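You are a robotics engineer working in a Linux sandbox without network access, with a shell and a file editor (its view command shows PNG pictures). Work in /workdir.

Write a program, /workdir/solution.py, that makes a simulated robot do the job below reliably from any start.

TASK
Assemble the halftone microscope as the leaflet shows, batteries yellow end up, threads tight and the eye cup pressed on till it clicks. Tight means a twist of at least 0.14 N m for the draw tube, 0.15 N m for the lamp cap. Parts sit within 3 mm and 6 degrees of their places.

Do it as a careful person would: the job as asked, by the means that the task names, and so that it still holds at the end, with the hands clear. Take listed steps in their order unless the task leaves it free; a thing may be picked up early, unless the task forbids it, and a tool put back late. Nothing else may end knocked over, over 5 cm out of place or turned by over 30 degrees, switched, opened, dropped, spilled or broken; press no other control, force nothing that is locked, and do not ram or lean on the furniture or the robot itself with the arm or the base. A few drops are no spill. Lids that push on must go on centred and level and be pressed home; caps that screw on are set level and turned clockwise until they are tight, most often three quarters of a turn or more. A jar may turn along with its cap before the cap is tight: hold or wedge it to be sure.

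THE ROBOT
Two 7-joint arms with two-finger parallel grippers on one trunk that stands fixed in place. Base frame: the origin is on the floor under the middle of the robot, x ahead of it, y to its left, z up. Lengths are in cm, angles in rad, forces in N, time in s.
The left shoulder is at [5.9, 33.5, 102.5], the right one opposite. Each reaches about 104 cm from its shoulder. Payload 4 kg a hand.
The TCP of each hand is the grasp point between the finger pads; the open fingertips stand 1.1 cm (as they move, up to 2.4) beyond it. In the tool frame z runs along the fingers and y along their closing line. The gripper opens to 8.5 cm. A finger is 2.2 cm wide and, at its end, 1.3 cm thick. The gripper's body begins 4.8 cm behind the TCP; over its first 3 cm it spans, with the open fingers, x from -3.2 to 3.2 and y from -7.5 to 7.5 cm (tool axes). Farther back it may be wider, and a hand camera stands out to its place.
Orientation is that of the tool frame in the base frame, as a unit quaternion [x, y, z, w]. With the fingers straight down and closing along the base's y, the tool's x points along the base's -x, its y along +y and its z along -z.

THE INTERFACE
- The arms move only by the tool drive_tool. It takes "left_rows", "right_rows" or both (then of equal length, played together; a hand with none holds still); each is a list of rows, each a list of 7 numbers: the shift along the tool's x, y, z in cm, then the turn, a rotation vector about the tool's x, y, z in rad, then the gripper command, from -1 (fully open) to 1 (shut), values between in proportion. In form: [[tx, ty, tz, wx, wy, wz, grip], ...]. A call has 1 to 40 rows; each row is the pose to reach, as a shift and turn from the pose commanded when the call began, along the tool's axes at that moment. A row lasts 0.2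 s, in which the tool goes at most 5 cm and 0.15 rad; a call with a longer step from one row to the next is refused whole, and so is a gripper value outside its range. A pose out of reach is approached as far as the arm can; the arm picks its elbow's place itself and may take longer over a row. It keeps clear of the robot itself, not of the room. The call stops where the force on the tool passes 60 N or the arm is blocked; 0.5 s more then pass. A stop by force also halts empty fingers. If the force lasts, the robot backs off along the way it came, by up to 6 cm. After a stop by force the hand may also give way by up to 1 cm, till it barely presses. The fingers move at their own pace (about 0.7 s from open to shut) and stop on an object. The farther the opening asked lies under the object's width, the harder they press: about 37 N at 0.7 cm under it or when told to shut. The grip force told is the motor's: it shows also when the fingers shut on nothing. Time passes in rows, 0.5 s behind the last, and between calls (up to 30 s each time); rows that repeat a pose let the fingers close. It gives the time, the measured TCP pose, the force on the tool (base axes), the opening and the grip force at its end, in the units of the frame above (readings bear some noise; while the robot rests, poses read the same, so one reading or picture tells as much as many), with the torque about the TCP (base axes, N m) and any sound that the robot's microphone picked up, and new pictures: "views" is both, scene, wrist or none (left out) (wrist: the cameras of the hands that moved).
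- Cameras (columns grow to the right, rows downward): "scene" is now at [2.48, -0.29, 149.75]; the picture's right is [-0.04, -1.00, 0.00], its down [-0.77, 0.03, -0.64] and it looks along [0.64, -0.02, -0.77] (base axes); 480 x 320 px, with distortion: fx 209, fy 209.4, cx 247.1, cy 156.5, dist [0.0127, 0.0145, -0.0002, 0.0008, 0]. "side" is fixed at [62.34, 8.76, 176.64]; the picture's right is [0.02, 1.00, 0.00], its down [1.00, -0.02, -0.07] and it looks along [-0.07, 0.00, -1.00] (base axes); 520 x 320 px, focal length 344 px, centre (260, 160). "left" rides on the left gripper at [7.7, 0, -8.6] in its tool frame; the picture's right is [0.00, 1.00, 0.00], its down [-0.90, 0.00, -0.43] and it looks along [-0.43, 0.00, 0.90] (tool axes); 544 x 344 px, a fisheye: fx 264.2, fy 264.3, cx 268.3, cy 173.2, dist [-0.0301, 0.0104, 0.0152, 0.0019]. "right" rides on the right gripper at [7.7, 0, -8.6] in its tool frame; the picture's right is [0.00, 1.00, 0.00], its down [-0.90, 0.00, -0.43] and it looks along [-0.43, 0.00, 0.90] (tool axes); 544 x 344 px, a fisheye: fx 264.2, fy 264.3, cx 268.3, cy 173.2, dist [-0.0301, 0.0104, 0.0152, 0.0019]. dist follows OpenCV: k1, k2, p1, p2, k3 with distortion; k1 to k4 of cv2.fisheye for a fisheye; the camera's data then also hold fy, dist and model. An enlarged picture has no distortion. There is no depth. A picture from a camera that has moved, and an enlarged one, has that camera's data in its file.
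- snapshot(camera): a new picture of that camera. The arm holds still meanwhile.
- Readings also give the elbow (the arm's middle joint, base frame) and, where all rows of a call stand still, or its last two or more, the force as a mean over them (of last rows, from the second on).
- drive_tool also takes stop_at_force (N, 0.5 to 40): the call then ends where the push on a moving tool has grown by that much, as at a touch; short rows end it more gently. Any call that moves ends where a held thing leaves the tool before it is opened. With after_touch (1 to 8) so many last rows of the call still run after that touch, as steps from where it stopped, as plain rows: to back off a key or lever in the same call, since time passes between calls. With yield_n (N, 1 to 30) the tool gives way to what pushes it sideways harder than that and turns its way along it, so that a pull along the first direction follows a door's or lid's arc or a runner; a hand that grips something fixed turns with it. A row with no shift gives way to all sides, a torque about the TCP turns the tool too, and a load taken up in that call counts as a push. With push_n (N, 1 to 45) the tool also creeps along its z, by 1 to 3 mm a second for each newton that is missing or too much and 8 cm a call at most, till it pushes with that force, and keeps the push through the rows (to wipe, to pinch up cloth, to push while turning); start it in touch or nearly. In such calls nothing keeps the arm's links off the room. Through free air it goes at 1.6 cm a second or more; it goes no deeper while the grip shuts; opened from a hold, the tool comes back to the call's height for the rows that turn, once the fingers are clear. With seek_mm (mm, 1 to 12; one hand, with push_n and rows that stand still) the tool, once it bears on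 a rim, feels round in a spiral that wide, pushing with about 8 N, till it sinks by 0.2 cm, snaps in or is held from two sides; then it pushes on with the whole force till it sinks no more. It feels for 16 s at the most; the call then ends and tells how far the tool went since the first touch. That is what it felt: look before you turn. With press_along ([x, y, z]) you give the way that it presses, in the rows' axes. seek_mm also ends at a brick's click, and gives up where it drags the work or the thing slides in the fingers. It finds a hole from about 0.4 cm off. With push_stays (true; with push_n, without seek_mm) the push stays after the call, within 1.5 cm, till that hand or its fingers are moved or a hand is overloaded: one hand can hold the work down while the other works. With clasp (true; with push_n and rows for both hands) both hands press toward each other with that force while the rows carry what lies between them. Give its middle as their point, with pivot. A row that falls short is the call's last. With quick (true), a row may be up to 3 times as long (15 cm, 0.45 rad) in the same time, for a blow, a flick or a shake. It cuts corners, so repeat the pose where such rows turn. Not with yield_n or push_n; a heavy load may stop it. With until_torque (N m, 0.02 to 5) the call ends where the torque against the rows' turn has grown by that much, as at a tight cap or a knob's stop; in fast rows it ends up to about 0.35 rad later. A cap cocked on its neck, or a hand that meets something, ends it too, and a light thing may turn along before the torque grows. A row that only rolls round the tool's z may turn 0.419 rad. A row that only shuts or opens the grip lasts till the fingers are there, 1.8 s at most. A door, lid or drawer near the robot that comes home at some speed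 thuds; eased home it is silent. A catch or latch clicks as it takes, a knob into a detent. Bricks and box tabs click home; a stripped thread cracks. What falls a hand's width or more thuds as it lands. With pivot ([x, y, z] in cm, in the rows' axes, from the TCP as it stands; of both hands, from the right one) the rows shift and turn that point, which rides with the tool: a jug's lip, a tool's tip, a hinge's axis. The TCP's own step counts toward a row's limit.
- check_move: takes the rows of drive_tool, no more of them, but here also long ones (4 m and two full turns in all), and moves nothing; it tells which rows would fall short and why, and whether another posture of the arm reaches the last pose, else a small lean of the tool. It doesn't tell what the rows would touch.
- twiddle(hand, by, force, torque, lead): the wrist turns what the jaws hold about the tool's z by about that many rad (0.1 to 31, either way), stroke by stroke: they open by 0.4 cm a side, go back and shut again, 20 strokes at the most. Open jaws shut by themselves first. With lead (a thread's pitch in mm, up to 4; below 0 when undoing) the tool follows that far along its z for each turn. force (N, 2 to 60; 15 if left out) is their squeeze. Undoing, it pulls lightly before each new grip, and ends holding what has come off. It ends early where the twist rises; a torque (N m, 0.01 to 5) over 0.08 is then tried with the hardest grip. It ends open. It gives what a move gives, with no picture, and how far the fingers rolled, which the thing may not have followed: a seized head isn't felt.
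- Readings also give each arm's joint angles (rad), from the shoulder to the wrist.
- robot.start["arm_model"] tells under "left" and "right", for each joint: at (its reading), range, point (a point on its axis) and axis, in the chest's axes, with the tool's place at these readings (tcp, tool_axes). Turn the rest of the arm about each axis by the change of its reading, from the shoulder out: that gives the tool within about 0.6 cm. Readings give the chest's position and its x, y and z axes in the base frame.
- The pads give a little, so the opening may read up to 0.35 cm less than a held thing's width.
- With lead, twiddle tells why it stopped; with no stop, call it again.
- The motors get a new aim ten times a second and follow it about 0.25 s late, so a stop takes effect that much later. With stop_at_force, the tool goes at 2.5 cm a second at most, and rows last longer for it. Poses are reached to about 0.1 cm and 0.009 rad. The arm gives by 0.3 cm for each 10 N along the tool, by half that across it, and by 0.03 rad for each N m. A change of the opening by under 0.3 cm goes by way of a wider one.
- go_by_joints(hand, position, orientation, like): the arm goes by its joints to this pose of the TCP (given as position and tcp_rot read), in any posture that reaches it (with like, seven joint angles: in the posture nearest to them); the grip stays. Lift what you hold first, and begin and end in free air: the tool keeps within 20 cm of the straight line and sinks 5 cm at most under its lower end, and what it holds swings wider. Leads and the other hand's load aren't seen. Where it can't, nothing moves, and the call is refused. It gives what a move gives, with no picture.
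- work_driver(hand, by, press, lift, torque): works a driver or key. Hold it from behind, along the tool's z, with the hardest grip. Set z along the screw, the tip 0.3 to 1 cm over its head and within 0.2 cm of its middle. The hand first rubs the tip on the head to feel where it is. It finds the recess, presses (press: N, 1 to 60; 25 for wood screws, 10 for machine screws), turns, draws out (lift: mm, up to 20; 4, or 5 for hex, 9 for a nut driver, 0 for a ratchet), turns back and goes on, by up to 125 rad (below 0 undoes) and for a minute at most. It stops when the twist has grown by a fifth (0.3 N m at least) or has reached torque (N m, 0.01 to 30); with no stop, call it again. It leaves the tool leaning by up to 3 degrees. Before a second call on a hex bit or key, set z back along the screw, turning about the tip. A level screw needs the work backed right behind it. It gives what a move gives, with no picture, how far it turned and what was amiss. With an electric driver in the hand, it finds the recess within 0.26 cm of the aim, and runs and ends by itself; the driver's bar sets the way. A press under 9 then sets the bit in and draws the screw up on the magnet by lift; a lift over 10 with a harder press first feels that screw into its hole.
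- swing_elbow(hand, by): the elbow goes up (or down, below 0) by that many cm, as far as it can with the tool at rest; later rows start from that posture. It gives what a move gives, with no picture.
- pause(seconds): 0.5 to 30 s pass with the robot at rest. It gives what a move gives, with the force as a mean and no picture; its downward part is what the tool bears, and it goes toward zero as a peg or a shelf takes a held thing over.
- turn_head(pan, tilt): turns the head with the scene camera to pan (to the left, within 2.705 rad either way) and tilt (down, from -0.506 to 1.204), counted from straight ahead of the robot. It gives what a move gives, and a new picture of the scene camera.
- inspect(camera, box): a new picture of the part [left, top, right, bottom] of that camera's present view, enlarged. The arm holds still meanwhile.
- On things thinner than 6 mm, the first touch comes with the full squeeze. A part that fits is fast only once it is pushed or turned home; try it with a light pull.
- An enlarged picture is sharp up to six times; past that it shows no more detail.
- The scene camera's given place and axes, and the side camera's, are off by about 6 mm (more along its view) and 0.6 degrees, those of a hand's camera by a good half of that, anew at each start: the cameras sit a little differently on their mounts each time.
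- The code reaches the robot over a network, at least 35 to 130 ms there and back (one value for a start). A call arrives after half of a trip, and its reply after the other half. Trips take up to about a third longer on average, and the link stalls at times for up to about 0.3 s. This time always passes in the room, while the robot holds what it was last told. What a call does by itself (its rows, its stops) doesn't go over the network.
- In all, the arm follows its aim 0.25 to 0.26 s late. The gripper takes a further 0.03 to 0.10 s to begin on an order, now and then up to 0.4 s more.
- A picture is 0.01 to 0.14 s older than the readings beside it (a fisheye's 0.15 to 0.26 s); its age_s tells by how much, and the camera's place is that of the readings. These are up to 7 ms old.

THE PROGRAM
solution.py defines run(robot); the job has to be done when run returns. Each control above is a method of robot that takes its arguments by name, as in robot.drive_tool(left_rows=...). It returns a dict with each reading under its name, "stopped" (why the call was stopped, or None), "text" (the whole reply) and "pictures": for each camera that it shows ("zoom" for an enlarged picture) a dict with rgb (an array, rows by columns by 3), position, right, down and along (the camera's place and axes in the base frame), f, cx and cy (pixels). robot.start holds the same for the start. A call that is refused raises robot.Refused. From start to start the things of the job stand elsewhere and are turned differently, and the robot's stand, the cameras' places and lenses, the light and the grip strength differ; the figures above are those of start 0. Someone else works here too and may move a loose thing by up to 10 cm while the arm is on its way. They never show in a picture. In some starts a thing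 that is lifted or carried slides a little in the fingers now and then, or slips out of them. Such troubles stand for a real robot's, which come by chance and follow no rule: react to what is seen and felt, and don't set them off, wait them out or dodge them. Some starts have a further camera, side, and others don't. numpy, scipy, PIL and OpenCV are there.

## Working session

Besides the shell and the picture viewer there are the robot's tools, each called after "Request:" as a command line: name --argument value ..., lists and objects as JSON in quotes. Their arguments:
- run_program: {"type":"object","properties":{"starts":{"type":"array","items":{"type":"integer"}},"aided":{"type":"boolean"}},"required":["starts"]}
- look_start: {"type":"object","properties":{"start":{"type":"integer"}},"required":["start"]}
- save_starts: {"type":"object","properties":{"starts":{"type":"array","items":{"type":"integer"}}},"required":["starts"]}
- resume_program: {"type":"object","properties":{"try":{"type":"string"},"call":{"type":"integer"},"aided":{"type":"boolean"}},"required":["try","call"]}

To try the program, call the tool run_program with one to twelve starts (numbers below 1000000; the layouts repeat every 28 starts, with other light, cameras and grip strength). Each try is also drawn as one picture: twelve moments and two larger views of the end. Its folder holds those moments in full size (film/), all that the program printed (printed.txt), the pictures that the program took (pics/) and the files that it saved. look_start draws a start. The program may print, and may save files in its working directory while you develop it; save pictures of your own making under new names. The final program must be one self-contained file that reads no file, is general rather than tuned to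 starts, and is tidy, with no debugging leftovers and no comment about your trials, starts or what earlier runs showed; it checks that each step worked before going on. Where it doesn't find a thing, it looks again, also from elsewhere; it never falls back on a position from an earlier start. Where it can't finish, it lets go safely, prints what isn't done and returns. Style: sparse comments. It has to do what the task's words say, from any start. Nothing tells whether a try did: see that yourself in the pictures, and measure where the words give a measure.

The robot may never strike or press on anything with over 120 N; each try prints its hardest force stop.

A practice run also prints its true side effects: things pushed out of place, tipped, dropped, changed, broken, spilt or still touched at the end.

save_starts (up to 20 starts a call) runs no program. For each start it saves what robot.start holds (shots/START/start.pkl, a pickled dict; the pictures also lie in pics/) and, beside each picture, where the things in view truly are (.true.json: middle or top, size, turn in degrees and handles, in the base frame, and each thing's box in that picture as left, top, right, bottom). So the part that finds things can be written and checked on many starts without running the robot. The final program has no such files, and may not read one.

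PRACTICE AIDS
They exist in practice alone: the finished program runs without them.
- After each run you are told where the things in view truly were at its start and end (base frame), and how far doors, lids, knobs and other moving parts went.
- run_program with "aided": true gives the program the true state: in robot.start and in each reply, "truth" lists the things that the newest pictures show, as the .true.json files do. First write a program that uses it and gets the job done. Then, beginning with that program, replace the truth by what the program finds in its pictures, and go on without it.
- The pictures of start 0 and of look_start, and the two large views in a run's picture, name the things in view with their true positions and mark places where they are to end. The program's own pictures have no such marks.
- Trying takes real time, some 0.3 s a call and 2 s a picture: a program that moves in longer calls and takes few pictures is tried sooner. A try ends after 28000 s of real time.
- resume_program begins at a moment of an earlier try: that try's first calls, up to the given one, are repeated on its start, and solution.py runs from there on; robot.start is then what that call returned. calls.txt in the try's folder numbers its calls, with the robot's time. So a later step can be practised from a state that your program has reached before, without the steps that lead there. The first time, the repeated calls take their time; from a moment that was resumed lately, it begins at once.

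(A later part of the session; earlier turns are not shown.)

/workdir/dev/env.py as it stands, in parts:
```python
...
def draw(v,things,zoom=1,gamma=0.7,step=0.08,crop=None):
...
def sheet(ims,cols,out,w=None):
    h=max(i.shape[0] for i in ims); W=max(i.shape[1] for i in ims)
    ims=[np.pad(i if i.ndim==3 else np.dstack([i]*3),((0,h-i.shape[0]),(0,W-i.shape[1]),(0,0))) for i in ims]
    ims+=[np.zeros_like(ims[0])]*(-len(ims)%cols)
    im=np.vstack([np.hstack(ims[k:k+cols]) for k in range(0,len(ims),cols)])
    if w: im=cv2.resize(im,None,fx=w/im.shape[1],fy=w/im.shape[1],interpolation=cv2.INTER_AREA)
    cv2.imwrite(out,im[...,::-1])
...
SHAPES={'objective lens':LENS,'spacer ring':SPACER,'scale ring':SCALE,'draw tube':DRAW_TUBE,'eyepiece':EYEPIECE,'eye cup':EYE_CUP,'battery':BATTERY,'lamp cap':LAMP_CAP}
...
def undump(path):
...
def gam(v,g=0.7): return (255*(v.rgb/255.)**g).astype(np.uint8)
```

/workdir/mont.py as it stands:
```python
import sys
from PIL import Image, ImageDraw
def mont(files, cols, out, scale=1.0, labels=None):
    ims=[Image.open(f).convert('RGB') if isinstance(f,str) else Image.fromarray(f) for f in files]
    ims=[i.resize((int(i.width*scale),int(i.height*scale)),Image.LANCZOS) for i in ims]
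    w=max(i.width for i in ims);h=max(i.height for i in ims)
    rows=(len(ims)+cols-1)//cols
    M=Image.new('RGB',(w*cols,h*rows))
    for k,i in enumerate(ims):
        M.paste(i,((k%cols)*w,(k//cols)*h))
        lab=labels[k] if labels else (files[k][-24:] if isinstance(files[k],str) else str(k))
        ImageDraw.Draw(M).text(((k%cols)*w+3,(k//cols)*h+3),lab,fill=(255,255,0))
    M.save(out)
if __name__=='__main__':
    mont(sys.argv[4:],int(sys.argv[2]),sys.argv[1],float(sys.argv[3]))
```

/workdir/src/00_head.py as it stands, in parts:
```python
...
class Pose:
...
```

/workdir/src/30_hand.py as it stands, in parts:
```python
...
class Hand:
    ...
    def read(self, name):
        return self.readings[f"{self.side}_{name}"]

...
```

```bash
cd /workdir && cut -c1-200 runs/020_start8/printed.txt | head -75; echo; grep -E "stop|more|touch|pushed|!|mount|stand \[" runs/020_start0/printed.txt | head -40| cut -c1-170; grep -E "stop|more|touch|pushed|!|mount|stand \[" runs/020_start1/printed.txt | head -40| cut -c1-170
```

```text
  68 map 16 stand [ 62.56 -30.29  74.  ] board [58.38  7.14 74.  ] leaflet [86.86 11.23 84.19]
 110 stand [ 62.29 -30.35  74.01] err [0.09 0.05 0.01] tilt 0/0 [ 0.12  0.24 -0.14]
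 110 parts objec(52,-6 0.69) space(50,-26 0.74) scale(68,-12 0.77) draw (55,20 0.61) eyepi(61,-28 0.38) eye c(61,-19 0.82) first(63,-6 0.40) secon(48,-18 0.54) lamp (48,19 0.61)
 154 objective lens at [51.88 -6.04 75.61] err [0.08 0.06 0.01] tilt 0/0
 168   took right slant 0.00 plan [0.  0.  2.4] held [-0.01 -0.    2.21] [ 0. -0. -1.] w 2.39/2.40 21.4
 172   stand check [ 0.02 -0.02  0.  ] met 0.64 err [0.09 0.05 0.01] tilt 0/0
 173   hold [0.03 0.   0.05] [-0.01  0.    0.  ] met 0.83 prior err [ 0.01 -0.08  0.02] tilt 0/0
 179    touch [ 0.07  0.   -0.15] F [0.2, 0.4, 0.6]
 181    pushed [ 0.07  0.01 -0.15] F [-1.1, -2.5, 3.8]
 190   seat err [ 0.08  0.13 -3.39] tilt 17/0
 200 spacer ring at [ 50.1  -26.01  74.71] err [ 0.   -0.01  0.01] tilt 0/0
 214   took right slant 0.00 plan [0.  0.  2.4] held [-0.16  0.    2.32] [ 0. -0. -1.] w 2.35/2.40 21.6
 218   stand check [ 0.01 -0.    0.  ] met 0.59 err [0.09 0.05 0.01] tilt 0/0
 219   hold [0.01 0.   0.03] [-0.  0. -0.] met 0.73 prior err [ 0.03 -0.07 -0.04] tilt 0/0
 223    touch [ 0.04 -0.09 -0.62] F [-0.4, 0.2, 0.4]
 224    pushed [ 0.05 -0.08 -0.62] F [-0.4, 0.1, 3.3]
 234   seat err [0.08 0.03 0.01] tilt 0/0
 244 scale ring at [ 67.41 -12.49  74.71] err [0.01 0.01 0.01] tilt 0/0
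 256   took right slant 0.00 plan [0.  0.  2.4] held [-0.01  0.    2.45] [-0.  0. -1.] w 2.38/2.40 21.9
 260   stand check [ 0.02  0.02 -0.  ] met 0.66 err [0.09 0.05 0.01] tilt 0/0
 261   hold [-0.02  0.    0.05] [-0.01  0.    0.  ] met 0.83 prior err [ 0.01  0.02 -0.01] tilt 0/0
 268    touch [-0.06 -0.08 -0.74] F [0.3, 0.0, 1.0]
 270    pushed [-0.04 -0.08 -0.75] F [-0.5, -0.2, 2.8]
 280   seat err [0.08 0.03 0.01] tilt 0/0
 306 mount left [-0.23  0.03 -0.26] [-2.79 -8.31 -1.69]
 329 draw tube at [55.4  20.41 77.31] err [0.1  0.01 0.01] tilt 0/0
 345   took left slant 0.00 plan [0.   0.   2.56] held [0.07 0.   2.47] [-0. -0. -1.] w 3.08/3.04 21.6
 348   hold [ 0.1  -0.   -0.11] [-0.01 -0.    0.  ] met 0.71 prior err [ 0.06  0.04 -0.02] tilt 0/0
 369 draw tube at [53.88 10.62 77.31] err [0.08 0.02 0.01] tilt 0/0
 384   took right slant 0.00 plan [0.   0.   2.56] held [-0.07  0.    2.41] [-0.  0. -1.] w 3.02/3.04 21.5
 389   stand check [-0.   -0.02  0.  ] met 0.52 err [0.09 0.05 0.01] tilt 0/0
 390   hold [0.11 0.   0.13] [-0.03 -0.    0.  ] met 0.49 prior err [0.01 0.   0.39] tilt 0/0
 400    touch [-0.03 -0.05  0.09] F [-0.5, -0.2, -0.5]
 401    pushed [-0.02 -0.04  0.09] F [-2.5, -1.4, 1.4]
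 509    ! right drive_tool ['stopped in row 7 (right hand): the torque grew by the amount asked; the commanded pose is now the measured one'] 
 512    stop twist 3.235 z 85.99 [-0.21 -0.2  -0.15 -0.2 ]
 516    more twist 3.257 z 85.99 [0.2  0.21 0.17 0.22]
 521    more twist 3.284 z 85.99 [0.17 0.17 0.1  0.15]
 525    more twist 3.312 z 85.97 [0.2  0.24 0.23 0.22]
 529    more twist 3.344 z 85.97 [0.21 0.21 0.2  0.24]
 534    more twist 3.376 z 85.98 [0.24 0.26 0.2  0.19]
 538    more twist 3.404 z 85.97 [0.24 0.26 0.18 0.21]
 553   seat err [-0.02  0.23 -0.09] tilt 0/0
 562 identify [ 60.69 -28.41  77.23] 0.26 False
 574 eyepiece at [ 59.02 -12.71  75.43] err [ 0.02 -0.01  0.03] tilt 90/90
 605   took right slant 1.00 plan [ 1.5  -0.    3.09] held [1.36 0.   3.24] [-0.84  0.   -0.54] w 2.85/2.88 22.3
 612   hold [-0.01  0.    0.07] [ 0. -0. -0.] met 0.67 prior err [0.02 0.04 0.03] tilt 1/0
 626 eyepiece at [55.58 -2.68 76.91] err [0.08 0.02 0.01] tilt 0/0
 641   took right slant 0.00 plan [0.   0.   2.67] held [ 0.14 -0.    2.76] [-0. -0. -1.] w 2.84/2.88 21.9
 645   stand check [ 0.08 -0.12 -0.  ] met 0.58 err [-0.01  0.15  0.01] tilt 0/0
 646   hold [-0.03  0.    0.03] [-0.  0.  0.] met 0.79 prior err [ 0.06 -0.06 -0.03] tilt 1/0
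 652    touch [0.03 0.06 0.03] F [-0.5, -0.8, 0.5]
 654    pushed [ 0.13  0.05 -0.  ] F [-1.0, -0.9, 3.5]
 664   seat err [-0.02  0.23  0.01] tilt 0/0
 673 eye cup at [ 61.41 -19.17  75.01] err [0.11 0.03 0.01] tilt 0/0
 687   took right slant 0.00 plan [0.   0.   2.17] held [ 0.03 -0.    2.19] [ 0. -0. -1.] w 3.89/3.92 22.0
 690   stand check [ 0.09 -0.16 -0.  ] met 0.58 err [-0.01  0.15  0.01] tilt 0/0
 692   hold [-0.01  0.    0.02] [0. 0. 0.] met 0.75 prior err [ 0.02 -0.01 -0.04] tilt 0/0
 701    touch [-0.1   0.12 -0.07] F [-1.5, 0.0, 0.6]
 703    pushed [-0.12  0.18 -0.56] F [-3.2, 0.7, 8.1]
 714   seat err [ 0.18 -0.17 -0.29] tilt 20/0
 723 first battery at [63.38 -6.38 77.41] err [0.08 0.02 0.01] tilt 0/0
 738   took right slant 0.00 plan [0.   0.   3.43] held [ 0.05 -0.    3.6 ] [ 0.  0. -1.] w 1.39/1.44 21.1
 741   stand check [ 0.08 -0.11  0.  ] met 0.48 err [-0.01  0.15  0.01] tilt 0/0
 743   hold [ 0.01 -0.    0.19] [0.01 0.   0.  ] met 0.80 prior err [0.02 0.02 0.17] tilt 1/0
 751    touch [ 0.03 -0.07 -3.69] F [0.5, 0.6, 0.3]
 753    pushed [ 0.03 -0.07 -3.69] F [-1.6, -0.1, 3.4]
 762   seat err [0.01 0.03 0.01] tilt 0/0
 772 second battery at [ 48.44 -17.98  76.51] err [0.04 0.02 0.01] tilt 0/0
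 785   took right slant 0.00 plan [0.   0.   3.43] held [ 0.1  -0.    3.58] [-0.  0. -1.] w 1.39/1.44 21.1
 788   stand check [ 0.08 -0.09  0.  ] met 0.47 err [-0.01  0.15  0.01] tilt 0/0
 789   hold [-0.04 -0.    0.06] [-0.01  0.    0.  ] met 0.80 prior err [-0.02 -0.06 -0.09] tilt 0/0
 796    touch [-0.04 -0.05 -1.64] F [1.0, 0.4, -0.1]
 797    pushed [-0.03 -0.04 -1.92] F [3.0, -1.1, 0.4]
 808   seat err [-0.09  0.03  0.01] tilt 0/0

  53 map 16 stand [ 67.52 -22.99  74.  ] board [62.87 14.92 74.  ] leaflet [95.86 10.73 84.19]
  94 stand [ 67.68 -23.3   73.9 ] err [-0.02 -0.   -0.1 ] tilt 0/0 [-0.22  0.04  0.23]
 165    touch [ 0.03  0.02 -0.14] F [-0.3, -0.1, -0.3]
 166    pushed [ 0.04  0.02 -0.14] F [-2.6, -0.5, 3.2]
 202 mount left [0.09 0.04 0.3 ] [-1.76  3.07  0.17]
 294    touch [-0.02 -0.04 -0.75] F [-0.2, 0.0, 0.5]
 296    pushed [-0.   -0.02 -0.75] F [-0.9, -1.3, 3.2]
 344    touch [-0.02  0.01 -0.64] F [0.7, -0.1, 0.6]
 346    pushed [-0.01  0.01 -0.64] F [-0.8, 0.5, 3.0]
 436    touch [-0.04 -0.01 -0.29] F [-0.2, 0.2, 0.0]
 438    pushed [-0.04 -0.01 -0.29] F [0.6, -0.5, 3.8]
 544    ! right drive_tool ['stopped in row 7 (right hand): the torque grew by the amount asked; the commanded pose is now the measured one'] 
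 547    stop twist 3.220 z 85.82 [-0.18 -0.19 -0.18 -0.22]
 552    more twist 3.242 z 85.81 [0.19 0.2  0.15 0.19]
 556    more twist 3.270 z 85.81 [0.24 0.19 0.19 0.18]
 560    more twist 3.298 z 85.81 [0.22 0.21 0.2  0.16]
 564    more twist 3.326 z 85.80 [0.19 0.21 0.26 0.21]
 568    more twist 3.360 z 85.80 [0.22 0.25 0.2  0.2 ]
 573    more twist 3.387 z 85.79 [0.27 0.2  0.18 0.22]
 670    touch [-0.02 -0.01 -1.96] F [0.0, 0.2, 0.7]
 671    pushed [-0.02 -0.   -1.97] F [0.0, 0.2, 2.4]
 720    touch [-0.06 -0.05 -0.29] F [0.1, 0.3, -0.2]
 722    ! right drive_tool ['heard: snap'] 
 722    pushed [-0.02 -0.06 -0.85] F [-1.6, 0.0, 11.3]
 814    touch [ 0.   -0.05 -3.33] F [0.5, 0.4, 0.6]
 815    pushed [ 0.06 -0.02 -3.35] F [-1.1, 0.3, 2.9]
 909    touch [ 0.02 -0.02 -3.42] F [-0.3, -0.2, 1.0]
 910    pushed [ 0.02 -0.03 -3.42] F [-1.1, -1.0, 3.8]
 953    touch [ 0.02 -0.01 -0.39] F [0.0, -2.1, -0.6]
 954    pushed [ 0.02  0.   -0.39] F [-2.7, -3.0, 3.7]
1065    ! right drive_tool ['stopped in row 2 (right hand): the torque grew by the amount asked; the commanded pose is now the measured one'] 
1068    stop twist 3.841 z 88.29 [-0.03 -0.05 -0.05 -0.04]
1072    more twist 3.864 z 88.29 [0.19 0.13 0.16 0.17]
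1076    more twist 3.894 z 88.29 [0.17 0.15 0.17 0.15]
1081    more twist 3.923 z 88.29 [0.16 0.19 0.16 0.17]
1085    more twist 3.954 z 88.29 [0.18 0.13 0.17 0.18]
1089    more twist 3.985 z 88.29 [0.18 0.19 0.19 0.2 ]
1094    more twist 4.012 z 88.29 [0.21 0.16 0.18 0.18]
  49 map 16 stand [ 58.  -15.1  74. ] board [62.41 18.5  74.  ] leaflet [102.52  20.35  84.19]
  89 stand [ 58.05 -15.18  74.02] err [0.05 0.02 0.02] tilt 0/0 [ 0.06  0.35 -0.32]
 149 mount left [-0.08  0.14 -0.23] [ 7.6  -0.57 -1.92]
 240    touch [ 0.03 -0.02 -0.7 ] F [-0.1, -0.6, -0.5]
 242    pushed [ 0.03 -0.02 -0.7 ] F [-2.6, -1.5, 2.7]
 288    touch [ 0.03  0.03 -0.21] F [-0.7, 0.0, 0.0]
 289    pushed [ 0.06  0.03 -0.19] F [-2.1, -1.9, 4.1]
 376    touch [-0.04 -0.1  -0.15] F [-0.3, -0.5, -0.4]
 378    pushed [-0.02 -0.09 -0.16] F [-0.5, 0.9, 2.8]
 423    touch [ 0.03 -0.05 -0.14] F [-0.3, -1.7, 0.2]
 425    pushed [ 0.04 -0.06 -0.18] F [-1.2, -1.0, 3.1]
 534    ! right drive_tool ['stopped in row 8 (right hand): the torque grew by the amount asked; the commanded pose is now the measured one'] 
 537    stop twist 3.464 z 86.01 [-0.2  -0.2  -0.19 -0.18]
 541    more twist 3.484 z 86.01 [0.23 0.23 0.24 0.21]
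 545    more twist 3.510 z 86.01 [0.21 0.21 0.24 0.24]
 549    more twist 3.542 z 86.01 [0.26 0.23 0.24 0.2 ]
 553    more twist 3.572 z 86.01 [0.22 0.24 0.22 0.23]
 557    more twist 3.603 z 86.01 [0.22 0.24 0.24 0.23]
 561    more twist 3.625 z 86.01 [0.36 0.39 0.36 0.35]
 670    touch [ 0.   -0.01 -1.95] F [0.0, -1.0, -0.3]
 672    pushed [ 0.   -0.   -1.95] F [-0.3, -2.2, 1.9]
 759    touch [ 0.04 -0.03 -0.24] F [-0.3, -0.6, 0.2]
 760    ! right drive_tool ['heard: snap'] 
 760    pushed [ 0.03 -0.04 -0.86] F [-2.6, -1.2, 11.4]
 854    touch [ 0.05 -0.07 -3.49] F [-0.4, -0.1, 0.9]
 855    pushed [ 0.05 -0.06 -3.49] F [-0.2, -0.7, 4.4]
 895    touch [ 0.08  0.03 -0.2 ] F [0.0, -2.0, -0.4]
 896    pushed [ 0.09  0.05 -0.18] F [-0.7, -1.5, 3.2]
 991    touch [-0.   -0.01 -0.39] F [0.1, 0.5, 0.6]
 993    pushed [ 0.01 -0.01 -0.39] F [-2.7, -1.2, 2.2]
1097    ! right drive_tool ['stopped in row 8 (right hand): the torque grew by the amount asked; the commanded pose is now the measured one'] 
1100    stop twist 3.646 z 87.90 [ 0.   -0.03  0.05  0.02]
1104    more twist 3.672 z 87.91 [0.08 0.08 0.11 0.06]
1108    more twist 3.702 z 87.91 [0.06 0.08 0.08 0.06]
1112    more twist 3.732 z 87.91 [0.11 0.13 0.1  0.11]
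1116    more twist 3.760 z 87.91 [0.16 0.1  0.12 0.15]
1120    more twist 3.790 z 87.92 [0.13 0.2  0.12 0.17]
1124    more twist 3.822 z 87.92 [0.14 0.12 0.15 0.1 ]
```

```bash
cd /workdir && cat > dev/b3.py <<'E'
exec(open('/workdir/dev/env.py').read())
ims=[]
for s in (8,1):
    for e in undump('/workdir/runs/020_start%d/views.pkl'%s):
        if e['tag']=='seat': ims+=[cv2.resize(gam(v),(300,300)) for v in e['views']]
sheet(ims,6,'/workdir/v/a.png')
ims=[]
for s in (8,):
    for e in undump('/workdir/runs/020_start%d/views.pkl'%s):
        if e['tag']=='hold':
            v=e['views'][0]; ims+=[cv2.resize(draw(v,[(SHAPES[e['part'].split()[-1] if 'battery' in e['part'] else e['part']],v.tool*Pose(*e['held']))]),(440,440),interpolation=cv2.INTER_AREA)]
sheet(ims,4,'/workdir/v/b.png')
E
OMP_NUM_THREADS=1 python dev/b3.py
```

```text
(no output)
```

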